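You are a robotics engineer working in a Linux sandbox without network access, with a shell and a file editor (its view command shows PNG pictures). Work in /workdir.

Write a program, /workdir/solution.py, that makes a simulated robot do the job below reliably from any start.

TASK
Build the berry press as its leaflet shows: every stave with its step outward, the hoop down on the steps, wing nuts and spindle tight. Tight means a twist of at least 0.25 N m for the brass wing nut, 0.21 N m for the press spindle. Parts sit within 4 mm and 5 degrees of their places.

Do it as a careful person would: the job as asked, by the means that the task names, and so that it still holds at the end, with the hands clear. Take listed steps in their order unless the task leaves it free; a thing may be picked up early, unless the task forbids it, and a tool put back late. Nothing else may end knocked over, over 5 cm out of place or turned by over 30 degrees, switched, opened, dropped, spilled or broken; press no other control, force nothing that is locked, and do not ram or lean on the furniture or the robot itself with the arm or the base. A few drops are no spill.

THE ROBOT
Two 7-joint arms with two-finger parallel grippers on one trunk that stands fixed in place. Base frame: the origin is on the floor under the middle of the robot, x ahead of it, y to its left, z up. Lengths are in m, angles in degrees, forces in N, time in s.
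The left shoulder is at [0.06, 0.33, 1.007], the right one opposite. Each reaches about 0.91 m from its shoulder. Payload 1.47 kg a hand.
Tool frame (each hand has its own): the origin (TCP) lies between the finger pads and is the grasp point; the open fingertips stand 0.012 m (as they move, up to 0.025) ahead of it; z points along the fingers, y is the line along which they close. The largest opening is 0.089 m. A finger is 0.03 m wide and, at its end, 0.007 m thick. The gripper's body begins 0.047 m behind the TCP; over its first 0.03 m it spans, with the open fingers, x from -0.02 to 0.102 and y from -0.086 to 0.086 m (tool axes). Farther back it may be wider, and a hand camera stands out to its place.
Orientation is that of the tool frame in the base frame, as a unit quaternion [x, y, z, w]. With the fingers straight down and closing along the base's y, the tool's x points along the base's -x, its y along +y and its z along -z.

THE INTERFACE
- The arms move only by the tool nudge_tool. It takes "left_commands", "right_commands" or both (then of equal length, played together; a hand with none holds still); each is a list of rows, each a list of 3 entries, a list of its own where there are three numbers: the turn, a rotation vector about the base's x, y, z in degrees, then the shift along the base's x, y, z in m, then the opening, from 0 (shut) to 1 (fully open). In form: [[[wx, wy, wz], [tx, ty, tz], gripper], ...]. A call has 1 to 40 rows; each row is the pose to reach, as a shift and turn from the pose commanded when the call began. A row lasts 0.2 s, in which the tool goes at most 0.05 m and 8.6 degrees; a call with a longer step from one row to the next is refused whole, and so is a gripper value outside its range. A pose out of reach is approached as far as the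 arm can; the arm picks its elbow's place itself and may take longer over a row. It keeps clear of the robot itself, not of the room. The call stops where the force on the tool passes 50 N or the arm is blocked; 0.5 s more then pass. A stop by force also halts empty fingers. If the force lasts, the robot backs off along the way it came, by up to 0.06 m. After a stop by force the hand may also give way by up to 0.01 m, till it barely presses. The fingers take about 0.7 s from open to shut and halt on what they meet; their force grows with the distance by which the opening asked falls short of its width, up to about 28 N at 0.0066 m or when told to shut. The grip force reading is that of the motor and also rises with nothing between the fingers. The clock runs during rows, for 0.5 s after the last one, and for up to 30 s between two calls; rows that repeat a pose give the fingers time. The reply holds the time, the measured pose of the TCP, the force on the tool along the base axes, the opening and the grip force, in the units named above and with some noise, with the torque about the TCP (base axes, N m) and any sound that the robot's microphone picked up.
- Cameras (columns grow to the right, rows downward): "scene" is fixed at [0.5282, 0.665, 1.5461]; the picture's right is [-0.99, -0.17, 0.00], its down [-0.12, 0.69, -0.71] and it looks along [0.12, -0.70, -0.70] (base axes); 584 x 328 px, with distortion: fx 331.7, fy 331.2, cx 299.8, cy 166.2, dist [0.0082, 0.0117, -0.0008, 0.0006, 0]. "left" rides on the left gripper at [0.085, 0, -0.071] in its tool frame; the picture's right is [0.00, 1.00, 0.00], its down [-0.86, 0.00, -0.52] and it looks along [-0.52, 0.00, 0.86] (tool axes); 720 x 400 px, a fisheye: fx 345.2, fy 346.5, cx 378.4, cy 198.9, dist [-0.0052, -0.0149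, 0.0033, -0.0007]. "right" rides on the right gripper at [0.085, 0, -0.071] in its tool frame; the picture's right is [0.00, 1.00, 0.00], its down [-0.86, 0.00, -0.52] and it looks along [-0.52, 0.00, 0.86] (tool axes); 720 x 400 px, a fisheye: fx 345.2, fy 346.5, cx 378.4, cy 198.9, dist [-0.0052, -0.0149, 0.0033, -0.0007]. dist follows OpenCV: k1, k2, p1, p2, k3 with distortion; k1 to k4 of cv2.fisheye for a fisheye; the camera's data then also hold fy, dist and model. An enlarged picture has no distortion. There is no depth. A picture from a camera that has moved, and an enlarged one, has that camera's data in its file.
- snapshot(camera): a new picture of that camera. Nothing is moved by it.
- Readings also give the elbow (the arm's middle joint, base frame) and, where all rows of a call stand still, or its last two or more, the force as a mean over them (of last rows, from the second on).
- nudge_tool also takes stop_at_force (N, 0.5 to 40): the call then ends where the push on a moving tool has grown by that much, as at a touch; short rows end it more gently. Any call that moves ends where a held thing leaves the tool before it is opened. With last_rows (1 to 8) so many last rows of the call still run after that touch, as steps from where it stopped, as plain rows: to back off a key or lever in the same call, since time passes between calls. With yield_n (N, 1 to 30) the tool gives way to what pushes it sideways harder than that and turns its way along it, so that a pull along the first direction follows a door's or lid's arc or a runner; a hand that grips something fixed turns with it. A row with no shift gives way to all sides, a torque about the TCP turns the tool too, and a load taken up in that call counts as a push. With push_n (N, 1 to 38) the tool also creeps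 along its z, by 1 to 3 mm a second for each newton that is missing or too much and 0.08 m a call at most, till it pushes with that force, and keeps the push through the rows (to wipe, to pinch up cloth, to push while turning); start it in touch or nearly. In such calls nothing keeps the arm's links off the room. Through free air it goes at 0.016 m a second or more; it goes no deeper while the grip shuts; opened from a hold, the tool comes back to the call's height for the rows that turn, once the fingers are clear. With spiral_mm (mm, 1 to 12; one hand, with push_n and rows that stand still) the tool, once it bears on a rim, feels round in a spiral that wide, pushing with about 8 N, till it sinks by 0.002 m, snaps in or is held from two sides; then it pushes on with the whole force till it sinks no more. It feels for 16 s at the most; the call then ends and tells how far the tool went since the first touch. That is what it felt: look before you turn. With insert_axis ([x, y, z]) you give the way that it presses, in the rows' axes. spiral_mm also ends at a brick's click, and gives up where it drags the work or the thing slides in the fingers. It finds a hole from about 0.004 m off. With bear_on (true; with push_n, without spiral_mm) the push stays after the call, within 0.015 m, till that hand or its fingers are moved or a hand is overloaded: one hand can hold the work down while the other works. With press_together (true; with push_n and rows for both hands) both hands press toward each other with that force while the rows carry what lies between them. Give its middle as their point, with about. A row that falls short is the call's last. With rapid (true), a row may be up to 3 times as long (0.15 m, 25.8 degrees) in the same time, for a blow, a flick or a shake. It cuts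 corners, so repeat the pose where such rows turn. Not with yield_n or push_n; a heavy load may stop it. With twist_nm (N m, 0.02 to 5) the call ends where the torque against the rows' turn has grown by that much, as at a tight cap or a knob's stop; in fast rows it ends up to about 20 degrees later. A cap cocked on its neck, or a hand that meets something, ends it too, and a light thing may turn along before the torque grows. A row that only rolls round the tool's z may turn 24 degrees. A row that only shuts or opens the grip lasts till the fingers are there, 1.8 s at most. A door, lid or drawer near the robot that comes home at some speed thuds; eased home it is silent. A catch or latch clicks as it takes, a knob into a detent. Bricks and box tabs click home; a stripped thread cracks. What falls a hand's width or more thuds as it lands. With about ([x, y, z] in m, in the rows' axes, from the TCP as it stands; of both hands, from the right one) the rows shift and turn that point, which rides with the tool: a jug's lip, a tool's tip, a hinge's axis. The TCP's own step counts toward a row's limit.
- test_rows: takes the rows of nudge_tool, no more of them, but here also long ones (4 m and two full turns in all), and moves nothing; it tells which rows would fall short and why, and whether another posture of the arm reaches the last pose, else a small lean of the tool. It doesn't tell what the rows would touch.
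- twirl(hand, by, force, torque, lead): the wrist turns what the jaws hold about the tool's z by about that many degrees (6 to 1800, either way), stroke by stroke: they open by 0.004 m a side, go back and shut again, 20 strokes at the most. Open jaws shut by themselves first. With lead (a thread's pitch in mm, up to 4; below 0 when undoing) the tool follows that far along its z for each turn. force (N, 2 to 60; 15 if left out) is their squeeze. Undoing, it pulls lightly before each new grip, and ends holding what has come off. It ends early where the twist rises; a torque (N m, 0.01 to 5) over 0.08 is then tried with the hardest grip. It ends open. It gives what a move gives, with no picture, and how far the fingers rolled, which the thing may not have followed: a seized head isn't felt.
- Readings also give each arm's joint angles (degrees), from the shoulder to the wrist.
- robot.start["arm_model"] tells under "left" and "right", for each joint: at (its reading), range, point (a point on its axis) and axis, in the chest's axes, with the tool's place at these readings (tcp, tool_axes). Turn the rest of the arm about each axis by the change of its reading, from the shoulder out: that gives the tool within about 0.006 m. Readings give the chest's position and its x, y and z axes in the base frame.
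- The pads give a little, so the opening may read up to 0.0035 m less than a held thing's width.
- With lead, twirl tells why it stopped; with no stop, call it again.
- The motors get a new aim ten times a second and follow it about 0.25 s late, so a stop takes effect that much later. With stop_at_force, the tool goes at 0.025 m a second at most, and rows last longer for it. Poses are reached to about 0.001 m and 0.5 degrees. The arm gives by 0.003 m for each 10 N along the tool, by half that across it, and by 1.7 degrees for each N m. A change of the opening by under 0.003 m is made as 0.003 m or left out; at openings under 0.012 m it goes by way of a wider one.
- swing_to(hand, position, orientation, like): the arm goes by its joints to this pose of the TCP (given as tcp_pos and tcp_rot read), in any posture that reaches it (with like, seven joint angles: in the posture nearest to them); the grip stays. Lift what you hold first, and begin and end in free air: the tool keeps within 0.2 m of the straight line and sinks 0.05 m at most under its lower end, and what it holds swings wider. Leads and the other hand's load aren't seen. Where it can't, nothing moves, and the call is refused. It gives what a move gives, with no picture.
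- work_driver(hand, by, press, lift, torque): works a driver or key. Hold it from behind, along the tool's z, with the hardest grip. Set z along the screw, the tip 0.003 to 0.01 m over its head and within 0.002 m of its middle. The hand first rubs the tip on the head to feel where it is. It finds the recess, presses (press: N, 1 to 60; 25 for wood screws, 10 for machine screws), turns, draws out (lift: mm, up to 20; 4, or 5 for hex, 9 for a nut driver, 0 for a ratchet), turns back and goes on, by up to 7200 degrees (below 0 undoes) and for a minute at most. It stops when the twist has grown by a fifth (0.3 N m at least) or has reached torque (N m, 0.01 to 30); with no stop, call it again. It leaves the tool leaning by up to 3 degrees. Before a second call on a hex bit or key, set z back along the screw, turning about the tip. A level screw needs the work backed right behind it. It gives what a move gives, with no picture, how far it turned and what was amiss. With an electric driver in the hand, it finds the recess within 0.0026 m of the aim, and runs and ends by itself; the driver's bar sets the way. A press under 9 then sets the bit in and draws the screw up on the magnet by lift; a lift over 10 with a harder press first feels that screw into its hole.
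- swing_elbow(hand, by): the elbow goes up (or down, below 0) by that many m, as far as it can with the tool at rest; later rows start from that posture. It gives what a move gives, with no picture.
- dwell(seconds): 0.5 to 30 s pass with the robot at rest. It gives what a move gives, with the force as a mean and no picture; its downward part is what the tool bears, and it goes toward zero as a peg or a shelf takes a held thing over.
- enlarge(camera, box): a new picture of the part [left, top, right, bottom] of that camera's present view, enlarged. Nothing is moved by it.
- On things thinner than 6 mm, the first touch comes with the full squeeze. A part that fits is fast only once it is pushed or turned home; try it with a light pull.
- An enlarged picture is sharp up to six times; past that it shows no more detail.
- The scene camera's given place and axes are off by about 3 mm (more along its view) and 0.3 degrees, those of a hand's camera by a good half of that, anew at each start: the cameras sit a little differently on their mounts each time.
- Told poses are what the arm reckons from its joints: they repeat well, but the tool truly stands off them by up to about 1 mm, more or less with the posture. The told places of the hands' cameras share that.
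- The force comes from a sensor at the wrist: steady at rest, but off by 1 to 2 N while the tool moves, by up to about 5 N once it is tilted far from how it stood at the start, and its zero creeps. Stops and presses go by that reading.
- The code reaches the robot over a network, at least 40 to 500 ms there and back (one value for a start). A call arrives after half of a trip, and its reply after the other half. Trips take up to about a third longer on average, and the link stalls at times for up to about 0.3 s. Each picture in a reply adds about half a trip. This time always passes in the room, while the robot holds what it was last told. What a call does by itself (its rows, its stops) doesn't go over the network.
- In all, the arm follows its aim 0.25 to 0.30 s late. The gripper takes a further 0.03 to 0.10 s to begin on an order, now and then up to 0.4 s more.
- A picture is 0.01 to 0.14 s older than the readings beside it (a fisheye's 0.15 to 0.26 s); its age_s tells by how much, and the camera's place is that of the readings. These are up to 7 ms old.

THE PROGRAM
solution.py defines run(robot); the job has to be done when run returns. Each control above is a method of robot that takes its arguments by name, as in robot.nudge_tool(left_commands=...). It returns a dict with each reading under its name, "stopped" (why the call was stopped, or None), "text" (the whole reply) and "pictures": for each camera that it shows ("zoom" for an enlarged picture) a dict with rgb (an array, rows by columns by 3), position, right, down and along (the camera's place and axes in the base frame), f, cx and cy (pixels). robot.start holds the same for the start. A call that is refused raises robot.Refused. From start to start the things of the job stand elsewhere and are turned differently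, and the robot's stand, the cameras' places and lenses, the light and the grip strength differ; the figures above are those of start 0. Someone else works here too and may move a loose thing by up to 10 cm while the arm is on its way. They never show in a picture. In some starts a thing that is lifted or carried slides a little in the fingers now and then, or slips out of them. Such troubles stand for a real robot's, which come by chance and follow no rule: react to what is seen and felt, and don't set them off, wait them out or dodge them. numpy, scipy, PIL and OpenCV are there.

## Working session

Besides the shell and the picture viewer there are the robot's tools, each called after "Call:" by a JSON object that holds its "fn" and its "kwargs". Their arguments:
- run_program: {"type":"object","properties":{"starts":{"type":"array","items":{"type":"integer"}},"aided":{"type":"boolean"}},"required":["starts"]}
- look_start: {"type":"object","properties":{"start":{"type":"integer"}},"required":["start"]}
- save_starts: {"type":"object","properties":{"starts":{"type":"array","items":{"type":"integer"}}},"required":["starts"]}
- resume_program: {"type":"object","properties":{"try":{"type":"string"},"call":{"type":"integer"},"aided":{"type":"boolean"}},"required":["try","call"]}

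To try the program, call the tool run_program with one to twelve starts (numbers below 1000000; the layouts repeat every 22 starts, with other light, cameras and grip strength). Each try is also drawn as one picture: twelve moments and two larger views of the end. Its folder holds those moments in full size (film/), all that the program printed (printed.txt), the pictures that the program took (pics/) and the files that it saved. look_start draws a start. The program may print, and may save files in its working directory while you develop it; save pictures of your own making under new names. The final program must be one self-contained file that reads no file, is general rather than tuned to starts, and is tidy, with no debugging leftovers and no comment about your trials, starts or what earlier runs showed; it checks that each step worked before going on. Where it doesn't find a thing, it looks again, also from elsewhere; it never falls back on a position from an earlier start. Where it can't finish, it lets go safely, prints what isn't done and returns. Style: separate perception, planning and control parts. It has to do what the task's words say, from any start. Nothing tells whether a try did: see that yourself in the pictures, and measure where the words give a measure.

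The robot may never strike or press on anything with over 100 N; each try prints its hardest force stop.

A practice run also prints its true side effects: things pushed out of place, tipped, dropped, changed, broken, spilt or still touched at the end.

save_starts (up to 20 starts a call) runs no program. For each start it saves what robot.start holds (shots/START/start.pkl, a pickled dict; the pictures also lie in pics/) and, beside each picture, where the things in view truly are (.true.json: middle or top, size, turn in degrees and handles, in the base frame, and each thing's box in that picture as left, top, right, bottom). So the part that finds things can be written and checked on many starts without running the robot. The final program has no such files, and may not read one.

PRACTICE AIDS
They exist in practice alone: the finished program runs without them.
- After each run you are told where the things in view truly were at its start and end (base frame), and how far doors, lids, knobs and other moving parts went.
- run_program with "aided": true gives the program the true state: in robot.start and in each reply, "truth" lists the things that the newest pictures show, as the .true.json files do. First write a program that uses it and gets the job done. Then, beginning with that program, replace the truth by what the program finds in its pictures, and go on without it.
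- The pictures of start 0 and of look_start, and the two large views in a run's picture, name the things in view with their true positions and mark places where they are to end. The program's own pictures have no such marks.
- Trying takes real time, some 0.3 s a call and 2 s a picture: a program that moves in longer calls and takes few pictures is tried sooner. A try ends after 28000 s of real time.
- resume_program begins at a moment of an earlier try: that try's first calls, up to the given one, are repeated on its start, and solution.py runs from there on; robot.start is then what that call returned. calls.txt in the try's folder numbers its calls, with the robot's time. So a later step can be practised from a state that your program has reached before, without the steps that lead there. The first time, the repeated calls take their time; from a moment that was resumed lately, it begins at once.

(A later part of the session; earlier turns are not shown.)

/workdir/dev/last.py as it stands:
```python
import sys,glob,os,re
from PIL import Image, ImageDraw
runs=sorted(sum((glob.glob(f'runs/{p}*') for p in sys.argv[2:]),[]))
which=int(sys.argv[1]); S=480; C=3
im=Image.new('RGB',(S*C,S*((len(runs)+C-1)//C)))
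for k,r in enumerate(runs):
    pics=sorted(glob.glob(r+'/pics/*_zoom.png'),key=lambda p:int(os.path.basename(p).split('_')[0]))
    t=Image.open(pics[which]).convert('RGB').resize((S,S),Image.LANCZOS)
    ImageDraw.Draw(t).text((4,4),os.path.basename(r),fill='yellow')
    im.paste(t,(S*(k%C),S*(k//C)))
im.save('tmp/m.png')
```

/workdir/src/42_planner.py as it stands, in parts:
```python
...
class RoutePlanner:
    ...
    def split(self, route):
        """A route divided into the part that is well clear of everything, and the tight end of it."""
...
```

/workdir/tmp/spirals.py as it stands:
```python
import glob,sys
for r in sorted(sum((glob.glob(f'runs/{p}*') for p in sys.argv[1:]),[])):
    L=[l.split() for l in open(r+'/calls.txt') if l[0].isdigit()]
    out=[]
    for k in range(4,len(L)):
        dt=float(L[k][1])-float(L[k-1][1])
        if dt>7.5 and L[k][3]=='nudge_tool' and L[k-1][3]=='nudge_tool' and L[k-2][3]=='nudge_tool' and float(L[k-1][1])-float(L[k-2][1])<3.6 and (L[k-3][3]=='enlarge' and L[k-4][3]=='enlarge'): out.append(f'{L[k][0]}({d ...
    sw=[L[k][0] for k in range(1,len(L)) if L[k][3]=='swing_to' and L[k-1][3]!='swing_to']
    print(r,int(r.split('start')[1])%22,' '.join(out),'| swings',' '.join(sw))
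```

```bash
cd /workdir && cp solution.py tmp/solution_055.py && mkdir -p tmp/src_055 && cp src/* tmp/src_055/ && python dev/last.py -1 052; python tmp/spirals.py 049 | cut -c1-150; python tmp/spirals.py 052 | cut -c1-150; grep -n "open(\|pickle\|imwrite\|import " solution.py
```

```text
runs/049_start510 4 201(10) | swings 
runs/049_start511 5 204(17) | swings 271 298
runs/049_start513 7 105(19) 208(10) | swings 269 560
runs/049_start517 11 140(18) 177(12) 209(15) 266(10) | swings 339 396 547
runs/049_start518 12 203(11) | swings 290
runs/049_start522 16 168(18) 195(15) 208(17) 216(13) 249(13) | swings 176 539
runs/049_start529 1 152(16) | swings 578
runs/049_start537 9 153(17) 225(9) 263(18) | swings 205
runs/049_start549 21 136(18) | swings 348
runs/052_start550 0  | swings 274 360
runs/052_start552 2 87(17) 198(14) | swings 293
runs/052_start554 4  | swings 
runs/052_start556 6 116(19) | swings 
runs/052_start559 9 216(8) | swings 253 542
runs/052_start561 11 181(8) 203(10) | swings 295 477
runs/052_start564 14  | swings 277
runs/052_start566 16 565(13) | swings 365
runs/052_start571 21 409(9) | swings 
6:import collections
7:import contextlib
8:import copy
9:import functools
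10:import itertools
12:import cv2
13:import numpy as np
14:from scipy.spatial import ConvexHull
15:from scipy.spatial.transform import Rotation
```

View /workdir/tmp/m.png

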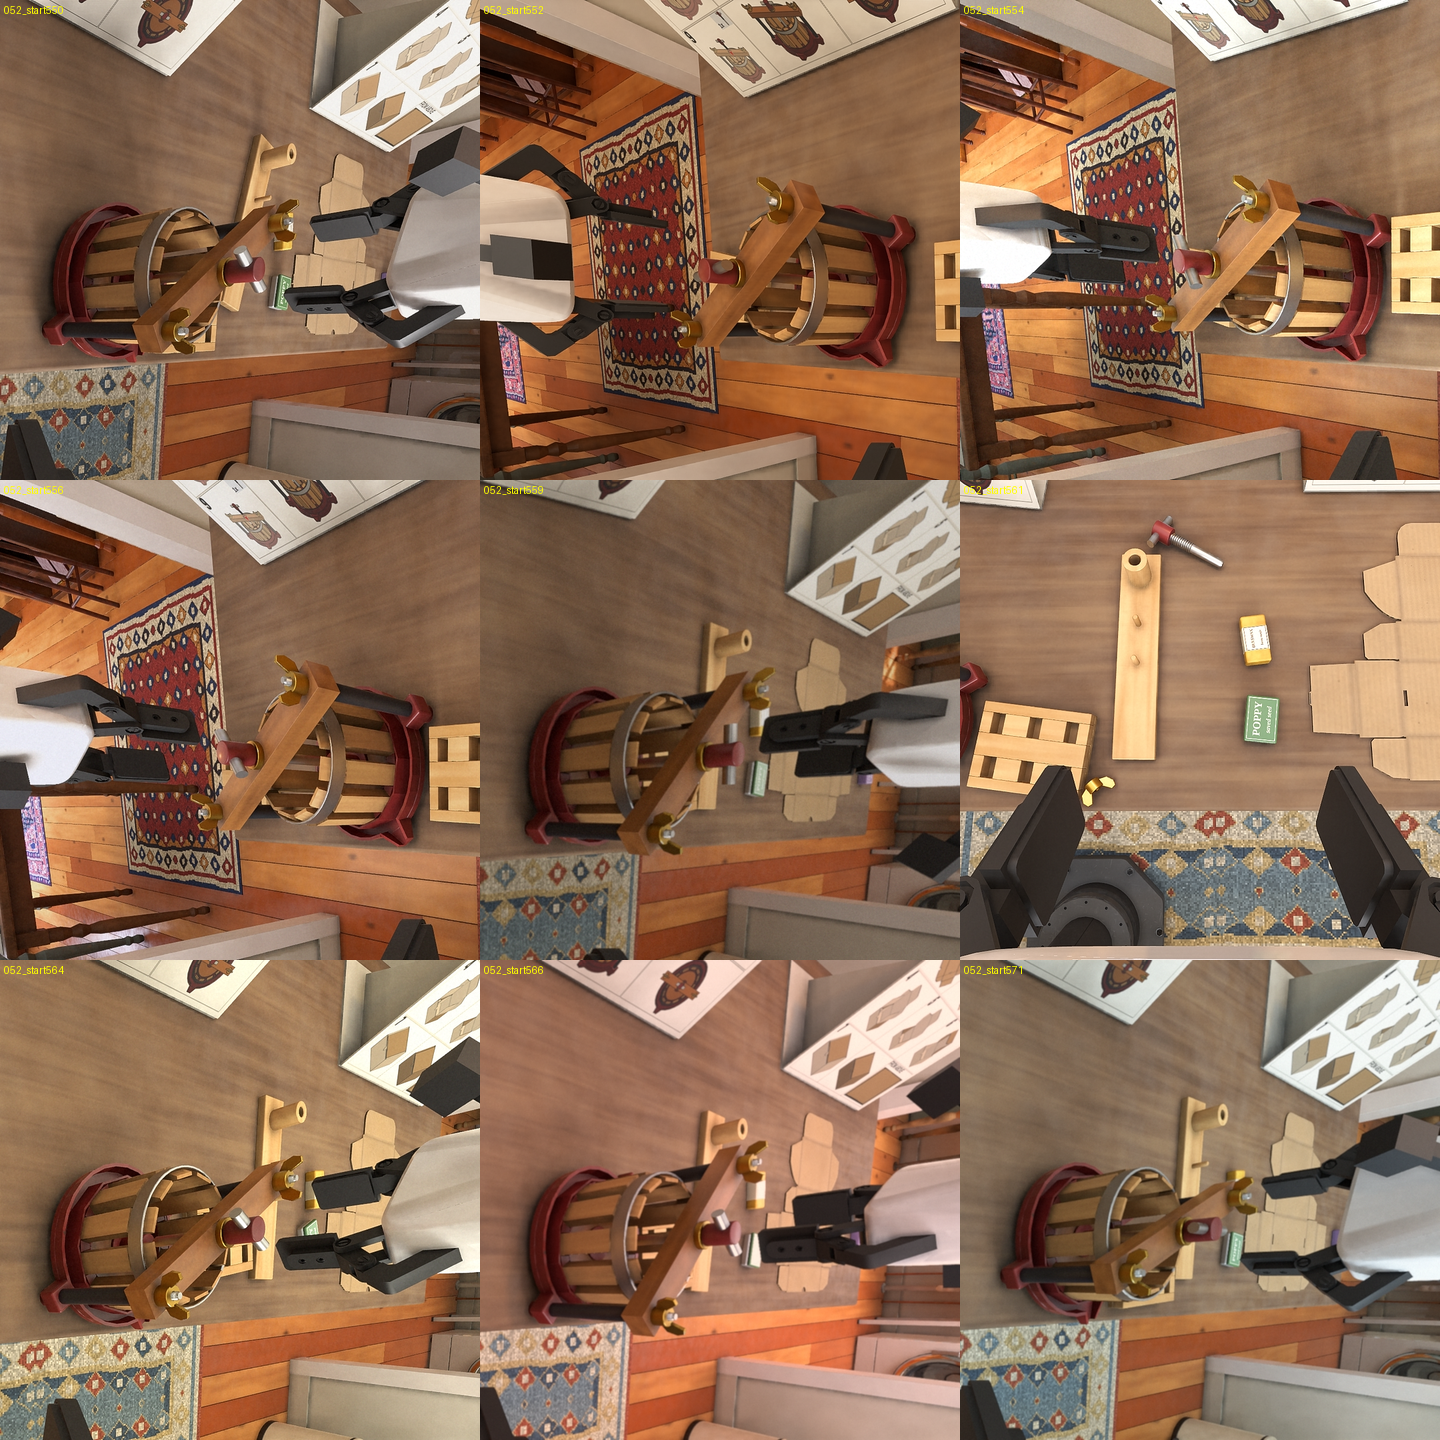

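Call:
{"fn": "run_program", "kwargs": {"starts": [573,575,577,579,580,582,584,587,592]}}

```text
start 573: the program ran to its end; ended at 1562 s after 656 calls; force stops 1, the hardest at 50 N; side effects: none; picture: runs/055_start573/film.png
truly, at the start (base frame, m): berry press pan middle [0.768, -0.016, 0.825], turned -91.0 degrees; oak stave middle [0.575, 0.337, 0.8], turned 0.0 degrees; oak stave middle [0.575, 0.289, 0.8], turned 0.0 degrees; oak stave middle [0.575, 0.241, 0.8], turned 0.0 degrees; oak stave middle [0.631, 0.337, 0.8], turned 0.0 degrees; oak stave middle [0.631, 0.289, 0.8], turned 0.0 degrees; oak stave middle [0.631, 0.241, 0.8], turned 0.0 degrees; oak stave middle [0.543, -0.179, 0.8], turned -179.0 degrees; oak stave middle [0.544, -0.227, 0.8], turned -179.0 degrees; oak stave middle [0.544, -0.275, 0.8], turned -179.0 degrees; oak stave middle [0.599, -0.178, 0.8], turned -179.0 degrees; oak stave middle [0.6, -0.226, 0.8], turned -179.0 degrees; oak stave middle [0.6, -0.274, 0.8], turned -179.0 degrees; steel hoop middle [0.777, 0.239, 0.748], turned -109.0 degrees; round pressing plate middle [0.725, -0.229, 0.766], turned 177.0 degrees; oak cross beam middle [0.591, 0.036, 0.754], turned -81.0 degrees
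truly, at the end (base frame, m): berry press pan middle [0.597, -0.051, 0.825], turned -56.0 degrees; oak stave middle [0.537, -0.033, 0.808], turned 79.0 degrees; oak stave middle [0.618, 0.023, 0.808], turned -11.0 degrees; oak stave middle [0.552, 0.0, 0.808], turned 49.0 degrees; oak stave middle [0.67, -0.023, 0.808], turned -71.0 degrees; oak stave middle [0.65, 0.007, 0.808], turned -41.0 degrees; oak stave middle [0.582, 0.02, 0.808], turned 19.0 degrees; oak stave middle [0.657, -0.091, 0.808], turned -131.0 degrees; oak stave middle [0.673, -0.059, 0.808], turned -101.0 degrees; oak stave middle [0.559, -0.098, 0.808], turned 139.0 degrees; oak stave middle [0.539, -0.068, 0.808], turned 109.0 degrees; oak stave middle [0.627, -0.111, 0.808], turned -160.0 degrees; oak stave middle [0.592, -0.113, 0.808], turned 169.0 degrees; steel hoop middle [0.606, -0.045, 0.847], turned -157.0 degrees; round pressing plate middle [0.606, -0.046, 0.782], turned -168.0 degrees; oak cross beam middle [0.605, -0.046, 0.884], turned -56.0 degrees
Setback: the wing nut slipped out of the fingers.
Setback: the fingers did not get round the wing nut.
Setback: the fingers did not get round the wing nut.
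The berry press is built.

start 575: the program ran to its end; ended at 1284 s after 561 calls; force stops 0; side effects: none; picture: runs/055_start575/film.png
truly, at the start (base frame, m): berry press pan middle [0.765, 0.054, 0.825], turned -94.0 degrees; oak stave middle [0.58, 0.371, 0.8], turned 11.0 degrees; oak stave middle [0.589, 0.324, 0.8], turned 11.0 degrees; oak stave middle [0.598, 0.277, 0.8], turned 11.0 degrees; oak stave middle [0.636, 0.381, 0.8], turned 11.0 degrees; oak stave middle [0.644, 0.334, 0.8], turned 11.0 degrees; oak stave middle [0.653, 0.287, 0.8], turned 11.0 degrees; oak stave middle [0.564, -0.124, 0.8], turned -176.0 degrees; oak stave middle [0.567, -0.172, 0.8], turned -176.0 degrees; oak stave middle [0.571, -0.219, 0.8], turned -176.0 degrees; oak stave middle [0.62, -0.12, 0.8], turned -176.0 degrees; oak stave middle [0.623, -0.168, 0.8], turned -176.0 degrees; oak stave middle [0.626, -0.216, 0.8], turned -176.0 degrees; steel hoop middle [0.784, 0.314, 0.748], turned -87.0 degrees; round pressing plate middle [0.833, -0.173, 0.766], turned 88.0 degrees; oak cross beam middle [0.547, 0.092, 0.754], turned -81.0 degrees
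truly, at the end (base frame, m): berry press pan middle [0.597, 0.014, 0.825], turned -58.0 degrees; oak stave middle [0.537, 0.034, 0.808], turned 77.0 degrees; oak stave middle [0.652, 0.07, 0.808], turned -43.0 degrees; oak stave middle [0.585, 0.085, 0.808], turned 17.0 degrees; oak stave middle [0.671, 0.039, 0.808], turned -73.0 degrees; oak stave middle [0.621, 0.086, 0.808], turned -13.0 degrees; oak stave middle [0.554, 0.066, 0.808], turned 47.0 degrees; oak stave middle [0.672, 0.003, 0.808], turned -103.0 degrees; oak stave middle [0.625, -0.047, 0.808], turned -163.0 degrees; oak stave middle [0.558, -0.032, 0.808], turned 137.0 degrees; oak stave middle [0.538, -0.001, 0.808], turned 107.0 degrees; oak stave middle [0.655, -0.028, 0.808], turned -133.0 degrees; oak stave middle [0.589, -0.048, 0.808], turned 167.0 degrees; steel hoop middle [0.605, 0.02, 0.847], turned -147.0 degrees; round pressing plate middle [0.603, 0.02, 0.782], turned 90.0 degrees; oak cross beam middle [0.605, 0.019, 0.884], turned -58.0 degrees
Setback: tube 1 is not seen in its place.
The berry press is built.

start 577: the program ran to its end; ended at 1239 s after 544 calls; force stops 0; side effects: none; picture: runs/055_start577/film.png
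truly, at the start (base frame, m): berry press pan middle [0.709, 0.095, 0.825], turned -94.0 degrees; oak stave middle [0.54, 0.413, 0.8], turned 9.0 degrees; oak stave middle [0.547, 0.366, 0.8], turned 9.0 degrees; oak stave middle [0.555, 0.318, 0.8], turned 9.0 degrees; oak stave middle [0.595, 0.422, 0.8], turned 9.0 degrees; oak stave middle [0.603, 0.375, 0.8], turned 9.0 degrees; oak stave middle [0.61, 0.327, 0.8], turned 9.0 degrees; oak stave middle [0.56, -0.081, 0.8], turned -180.0 degrees; oak stave middle [0.56, -0.129, 0.8], turned -180.0 degrees; oak stave middle [0.56, -0.177, 0.8], turned -180.0 degrees; oak stave middle [0.616, -0.081, 0.8], turned -180.0 degrees; oak stave middle [0.616, -0.129, 0.8], turned -180.0 degrees; oak stave middle [0.616, -0.177, 0.8], turned -180.0 degrees; steel hoop middle [0.808, 0.369, 0.748], turned 34.0 degrees; round pressing plate middle [0.775, -0.135, 0.766], turned -123.0 degrees; oak cross beam middle [0.529, 0.115, 0.754], turned -89.0 degrees
truly, at the end (base frame, m): berry press pan middle [0.594, 0.049, 0.825], turned -63.0 degrees; oak stave middle [0.537, 0.075, 0.808], turned 72.0 degrees; oak stave middle [0.654, 0.1, 0.808], turned -48.0 degrees; oak stave middle [0.588, 0.121, 0.808], turned 12.0 degrees; oak stave middle [0.67, 0.068, 0.808], turned -78.0 degrees; oak stave middle [0.624, 0.12, 0.808], turned -18.0 degrees; oak stave middle [0.556, 0.105, 0.808], turned 43.0 degrees; oak stave middle [0.649, 0.002, 0.808], turned -138.0 degrees; oak stave middle [0.668, 0.032, 0.808], turned -108.0 degrees; oak stave middle [0.551, 0.007, 0.808], turned 132.0 degrees; oak stave middle [0.534, 0.039, 0.808], turned 102.0 degrees; oak stave middle [0.617, -0.014, 0.808], turned -168.0 degrees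; oak stave middle [0.581, -0.012, 0.808], turned 162.0 degrees; steel hoop middle [0.602, 0.053, 0.847], turned 27.0 degrees; round pressing plate middle [0.603, 0.054, 0.782], turned -102.0 degrees; oak cross beam middle [0.603, 0.054, 0.884], turned -63.0 degrees
Setback: the tube needs another grasp.
The berry press is built.

start 579: the program ran to its end; ended at 1350 s after 544 calls; force stops 0; side effects: none; picture: runs/055_start579/film.png
truly, at the start (base frame, m): berry press pan middle [0.739, 0.107, 0.825], turned -81.0 degrees; oak stave middle [0.551, 0.404, 0.8], turned 8.0 degrees; oak stave middle [0.558, 0.356, 0.8], turned 8.0 degrees; oak stave middle [0.565, 0.309, 0.8], turned 8.0 degrees; oak stave middle [0.607, 0.412, 0.8], turned 8.0 degrees; oak stave middle [0.614, 0.364, 0.8], turned 8.0 degrees; oak stave middle [0.62, 0.317, 0.8], turned 8.0 degrees; oak stave middle [0.55, -0.08, 0.8], turned -174.0 degrees; oak stave middle [0.554, -0.128, 0.8], turned -174.0 degrees; oak stave middle [0.559, -0.176, 0.8], turned -174.0 degrees; oak stave middle [0.605, -0.075, 0.8], turned -174.0 degrees; oak stave middle [0.61, -0.122, 0.8], turned -174.0 degrees; oak stave middle [0.615, -0.17, 0.8], turned -174.0 degrees; steel hoop middle [0.777, 0.365, 0.748], turned 15.0 degrees; round pressing plate middle [0.829, -0.125, 0.766], turned 157.0 degrees; oak cross beam middle [0.566, 0.119, 0.754], turned -93.0 degrees
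truly, at the end (base frame, m): berry press pan middle [0.598, 0.064, 0.825], turned -64.0 degrees; oak stave middle [0.541, 0.091, 0.808], turned 71.0 degrees; oak stave middle [0.658, 0.115, 0.808], turned -49.0 degrees; oak stave middle [0.593, 0.136, 0.808], turned 11.0 degrees; oak stave middle [0.674, 0.082, 0.808], turned -79.0 degrees; oak stave middle [0.629, 0.134, 0.808], turned -19.0 degrees; oak stave middle [0.56, 0.121, 0.808], turned 41.0 degrees; oak stave middle [0.652, 0.017, 0.808], turned -139.0 degrees; oak stave middle [0.672, 0.046, 0.808], turned -109.0 degrees; oak stave middle [0.554, 0.023, 0.808], turned 131.0 degrees; oak stave middle [0.538, 0.055, 0.808], turned 101.0 degrees; oak stave middle [0.62, 0.001, 0.808], turned -169.0 degrees; oak stave middle [0.584, 0.003, 0.808], turned 161.0 degrees; steel hoop middle [0.606, 0.069, 0.847], turned 9.0 degrees; round pressing plate middle [0.607, 0.07, 0.782], turned -149.0 degrees; oak cross beam middle [0.606, 0.069, 0.884], turned -64.0 degrees
The berry press is built.

start 580: the program ran to its end; ended at 1210 s after 538 calls; force stops 0; side effects: none; picture: runs/055_start580/film.png
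truly, at the start (base frame, m): berry press pan middle [0.737, 0.1, 0.825], turned -97.0 degrees; oak stave middle [0.55, 0.377, 0.8], turned 5.0 degrees; oak stave middle [0.554, 0.329, 0.8], turned 5.0 degrees; oak stave middle [0.558, 0.281, 0.8], turned 5.0 degrees; oak stave middle [0.606, 0.382, 0.8], turned 5.0 degrees; oak stave middle [0.61, 0.334, 0.8], turned 5.0 degrees; oak stave middle [0.614, 0.286, 0.8], turned 5.0 degrees; oak stave middle [0.545, -0.077, 0.8], turned 178.0 degrees; oak stave middle [0.543, -0.125, 0.8], turned 178.0 degrees; oak stave middle [0.541, -0.173, 0.8], turned 178.0 degrees; oak stave middle [0.6, -0.079, 0.8], turned 178.0 degrees; oak stave middle [0.599, -0.127, 0.8], turned 178.0 degrees; oak stave middle [0.597, -0.175, 0.8], turned 178.0 degrees; steel hoop middle [0.754, 0.349, 0.748], turned 166.0 degrees; round pressing plate middle [0.721, -0.141, 0.766], turned 20.0 degrees; oak cross beam middle [0.557, 0.091, 0.754], turned -79.0 degrees
truly, at the end (base frame, m): berry press pan middle [0.593, 0.05, 0.825], turned -58.0 degrees; oak stave middle [0.534, 0.07, 0.808], turned 77.0 degrees; oak stave middle [0.649, 0.105, 0.808], turned -43.0 degrees; oak stave middle [0.582, 0.121, 0.808], turned 17.0 degrees; oak stave middle [0.668, 0.074, 0.808], turned -73.0 degrees; oak stave middle [0.618, 0.122, 0.808], turned -13.0 degrees; oak stave middle [0.551, 0.102, 0.808], turned 46.0 degrees; oak stave middle [0.652, 0.007, 0.808], turned -134.0 degrees; oak stave middle [0.669, 0.038, 0.808], turned -103.0 degrees; oak stave middle [0.554, 0.004, 0.808], turned 137.0 degrees; oak stave middle [0.535, 0.035, 0.808], turned 107.0 degrees; oak stave middle [0.621, -0.012, 0.808], turned -163.0 degrees; oak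 stave middle [0.586, -0.013, 0.808], turned 167.0 degrees; steel hoop middle [0.601, 0.055, 0.847], turned 148.0 degrees; round pressing plate middle [0.601, 0.053, 0.782], turned 73.0 degrees; oak cross beam middle [0.602, 0.055, 0.884], turned -58.0 degrees
The berry press is built.

start 582: the program ran to its end; ended at 1167 s after 528 calls; force stops 0; side effects: none; picture: runs/055_start582/film.png
truly, at the start (base frame, m): berry press pan middle [0.691, -0.005, 0.825], turned -86.0 degrees; oak stave middle [0.533, 0.277, 0.8], turned 0.0 degrees; oak stave middle [0.533, 0.229, 0.8], turned 0.0 degrees; oak stave middle [0.533, 0.181, 0.8], turned 0.0 degrees; oak stave middle [0.589, 0.276, 0.8], turned 0.0 degrees; oak stave middle [0.589, 0.228, 0.8], turned 0.0 degrees; oak stave middle [0.589, 0.18, 0.8], turned 0.0 degrees; oak stave middle [0.54, -0.197, 0.8], turned 178.0 degrees; oak stave middle [0.539, -0.245, 0.8], turned 178.0 degrees; oak stave middle [0.537, -0.292, 0.8], turned 178.0 degrees; oak stave middle [0.596, -0.198, 0.8], turned 178.0 degrees; oak stave middle [0.595, -0.246, 0.8], turned 178.0 degrees; oak stave middle [0.593, -0.294, 0.8], turned 178.0 degrees; steel hoop middle [0.776, 0.261, 0.748], turned -1.0 degrees; round pressing plate middle [0.73, -0.223, 0.766], turned 175.0 degrees; oak cross beam middle [0.515, 0.001, 0.754], turned -89.0 degrees
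truly, at the end (base frame, m): berry press pan middle [0.59, -0.068, 0.825], turned -63.0 degrees; oak stave middle [0.667, -0.049, 0.808], turned -78.0 degrees; oak stave middle [0.62, 0.002, 0.808], turned -18.0 degrees; oak stave middle [0.552, -0.013, 0.808], turned 42.0 degrees; oak stave middle [0.533, -0.043, 0.808], turned 72.0 degrees; oak stave middle [0.65, -0.017, 0.808], turned -48.0 degrees; oak stave middle [0.584, 0.003, 0.808], turned 12.0 degrees; oak stave middle [0.645, -0.115, 0.808], turned -138.0 degrees; oak stave middle [0.665, -0.085, 0.808], turned -108.0 degrees; oak stave middle [0.548, -0.111, 0.808], turned 132.0 degrees; oak stave middle [0.531, -0.079, 0.808], turned 102.0 degrees; oak stave middle [0.614, -0.132, 0.808], turned -168.0 degrees; oak stave middle [0.578, -0.13, 0.808], turned 162.0 degrees; steel hoop middle [0.599, -0.063, 0.847], turned -36.0 degrees; round pressing plate middle [0.599, -0.064, 0.782], turned -177.0 degrees; oak cross beam middle [0.599, -0.064, 0.884], turned -63.0 degrees
The berry press is built.

start 584: the program ran to its end; ended at 1402 s after 596 calls; force stops 0; side effects: none; picture: runs/055_start584/film.png
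truly, at the start (base frame, m): berry press pan middle [0.754, 0.064, 0.825], turned -91.0 degrees; oak stave middle [0.556, 0.331, 0.8], turned 0.0 degrees; oak stave middle [0.556, 0.283, 0.8], turned 0.0 degrees; oak stave middle [0.557, 0.235, 0.8], turned 0.0 degrees; oak stave middle [0.612, 0.331, 0.8], turned 0.0 degrees; oak stave middle [0.612, 0.283, 0.8], turned 0.0 degrees; oak stave middle [0.613, 0.235, 0.8], turned 0.0 degrees; oak stave middle [0.548, -0.124, 0.8], turned -174.0 degrees; oak stave middle [0.553, -0.172, 0.8], turned -174.0 degrees; oak stave middle [0.558, -0.219, 0.8], turned -174.0 degrees; oak stave middle [0.604, -0.118, 0.8], turned -174.0 degrees; oak stave middle [0.609, -0.166, 0.8], turned -174.0 degrees; oak stave middle [0.614, -0.214, 0.8], turned -174.0 degrees; steel hoop middle [0.782, 0.32, 0.748], turned -97.0 degrees; round pressing plate middle [0.787, -0.192, 0.766], turned -39.0 degrees; oak cross beam middle [0.566, 0.067, 0.754], turned -96.0 degrees
truly, at the end (base frame, m): berry press pan middle [0.59, 0.045, 0.825], turned -88.0 degrees; oak stave middle [0.548, 0.092, 0.808], turned 47.0 degrees; oak stave middle [0.646, 0.096, 0.808], turned -43.0 degrees; oak stave middle [0.579, 0.111, 0.808], turned 17.0 degrees; oak stave middle [0.532, 0.06, 0.808], turned 77.0 degrees; oak stave middle [0.665, 0.066, 0.808], turned -73.0 degrees; oak stave middle [0.615, 0.113, 0.809], turned -13.0 degrees; oak stave middle [0.584, -0.022, 0.808], turned 167.0 degrees; oak stave middle [0.65, -0.002, 0.808], turned -133.0 degrees; oak stave middle [0.533, 0.024, 0.808], turned 107.0 degrees; oak stave middle [0.62, -0.021, 0.808], turned -163.0 degrees; oak stave middle [0.667, 0.03, 0.808], turned -102.0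 degrees; oak stave middle [0.552, -0.006, 0.808], turned 137.0 degrees; steel hoop middle [0.599, 0.046, 0.847], turned -153.0 degrees; round pressing plate middle [0.598, 0.047, 0.782], turned -7.0 degrees; oak cross beam middle [0.6, 0.045, 0.884], turned -88.0 degrees
Setback: the hoop slipped out of the fingers.
Setback: the tube slipped out of the fingers.
The berry press is built.

start 587: the program ran to its end; ended at 1294 s after 567 calls; force stops 0; side effects: none; picture: runs/055_start587/film.png
truly, at the start (base frame, m): berry press pan middle [0.73, 0.0, 0.825], turned -90.0 degrees; oak stave middle [0.562, 0.283, 0.8], turned 0.0 degrees; oak stave middle [0.562, 0.235, 0.8], turned 0.0 degrees; oak stave middle [0.562, 0.187, 0.8], turned 0.0 degrees; oak stave middle [0.618, 0.283, 0.8], turned 0.0 degrees; oak stave middle [0.618, 0.235, 0.8], turned 0.0 degrees; oak stave middle [0.618, 0.187, 0.8], turned 0.0 degrees; oak stave middle [0.562, -0.187, 0.8], turned -180.0 degrees; oak stave middle [0.562, -0.235, 0.8], turned -180.0 degrees; oak stave middle [0.562, -0.283, 0.8], turned -180.0 degrees; oak stave middle [0.618, -0.187, 0.8], turned -180.0 degrees; oak stave middle [0.618, -0.235, 0.8], turned -180.0 degrees; oak stave middle [0.618, -0.283, 0.8], turned -180.0 degrees; steel hoop middle [0.765, 0.245, 0.748], turned -90.0 degrees; round pressing plate middle [0.795, -0.225, 0.766], turned 137.0 degrees; oak cross beam middle [0.56, 0.0, 0.754], turned -90.0 degrees
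truly, at the end (base frame, m): berry press pan middle [0.601, -0.062, 0.825], turned -50.0 degrees; oak stave middle [0.671, -0.026, 0.808], turned -65.0 degrees; oak stave middle [0.615, 0.013, 0.808], turned -5.0 degrees; oak stave middle [0.552, -0.016, 0.808], turned 55.0 degrees; oak stave middle [0.54, -0.049, 0.808], turned 85.0 degrees; oak stave middle [0.649, 0.001, 0.808], turned -36.0 degrees; oak stave middle [0.579, 0.007, 0.808], turned 25.0 degrees; oak stave middle [0.665, -0.095, 0.808], turned -125.0 degrees; oak stave middle [0.678, -0.062, 0.808], turned -95.0 degrees; oak stave middle [0.569, -0.113, 0.808], turned 145.0 degrees; oak stave middle [0.546, -0.085, 0.808], turned 115.0 degrees; oak stave middle [0.638, -0.118, 0.808], turned -155.0 degrees; oak stave middle [0.603, -0.125, 0.808], turned 175.0 degrees; steel hoop middle [0.61, -0.055, 0.847], turned -116.0 degrees; round pressing plate middle [0.609, -0.055, 0.782], turned -156.0 degrees; oak cross beam middle [0.609, -0.056, 0.884], turned -50.0 degrees
Setback: the plate is not where it was.
The berry press is built.

start 592: the program ran to its end; ended at 1257 s after 546 calls; force stops 0; side effects: none; picture: runs/055_start592/film.png
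truly, at the start (base frame, m): berry press pan middle [0.775, 0.095, 0.825], turned -87.0 degrees; oak stave middle [0.567, 0.382, 0.8], turned -7.0 degrees; oak stave middle [0.561, 0.335, 0.8], turned -7.0 degrees; oak stave middle [0.555, 0.287, 0.8], turned -7.0 degrees; oak stave middle [0.623, 0.375, 0.8], turned -7.0 degrees; oak stave middle [0.616, 0.327, 0.8], turned -7.0 degrees; oak stave middle [0.61, 0.28, 0.8], turned -7.0 degrees; oak stave middle [0.551, -0.098, 0.8], turned -179.0 degrees; oak stave middle [0.551, -0.146, 0.8], turned -179.0 degrees; oak stave middle [0.552, -0.194, 0.8], turned -179.0 degrees; oak stave middle [0.607, -0.098, 0.8], turned -179.0 degrees; oak stave middle [0.607, -0.146, 0.8], turned -179.0 degrees; oak stave middle [0.608, -0.194, 0.8], turned -179.0 degrees; steel hoop middle [0.769, 0.372, 0.748], turned -169.0 degrees; round pressing plate middle [0.815, -0.151, 0.766], turned 38.0 degrees; oak cross beam middle [0.594, 0.073, 0.754], turned -79.0 degrees
truly, at the end (base frame, m): berry press pan middle [0.594, 0.037, 0.825], turned -64.0 degrees; oak stave middle [0.671, 0.054, 0.808], turned -79.0 degrees; oak stave middle [0.626, 0.106, 0.808], turned -19.0 degrees; oak stave middle [0.558, 0.093, 0.808], turned 41.0 degrees; oak stave middle [0.538, 0.064, 0.808], turned 71.0 degrees; oak stave middle [0.655, 0.086, 0.808], turned -49.0 degrees; oak stave middle [0.59, 0.109, 0.808], turned 11.0 degrees; oak stave middle [0.668, 0.018, 0.808], turned -109.0 degrees; oak stave middle [0.616, -0.027, 0.808], turned -169.0 degrees; oak stave middle [0.55, -0.004, 0.808], turned 131.0 degrees; oak stave middle [0.535, 0.028, 0.808], turned 101.0 degrees; oak stave middle [0.648, -0.012, 0.808], turned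 -139.0 degrees; oak stave middle [0.581, -0.025, 0.808], turned 161.0 degrees; steel hoop middle [0.602, 0.041, 0.847], turned 130.0 degrees; round pressing plate middle [0.603, 0.041, 0.782], turned 14.0 degrees; oak cross beam middle [0.603, 0.041, 0.884], turned -64.0 degrees
The berry press is built.
```

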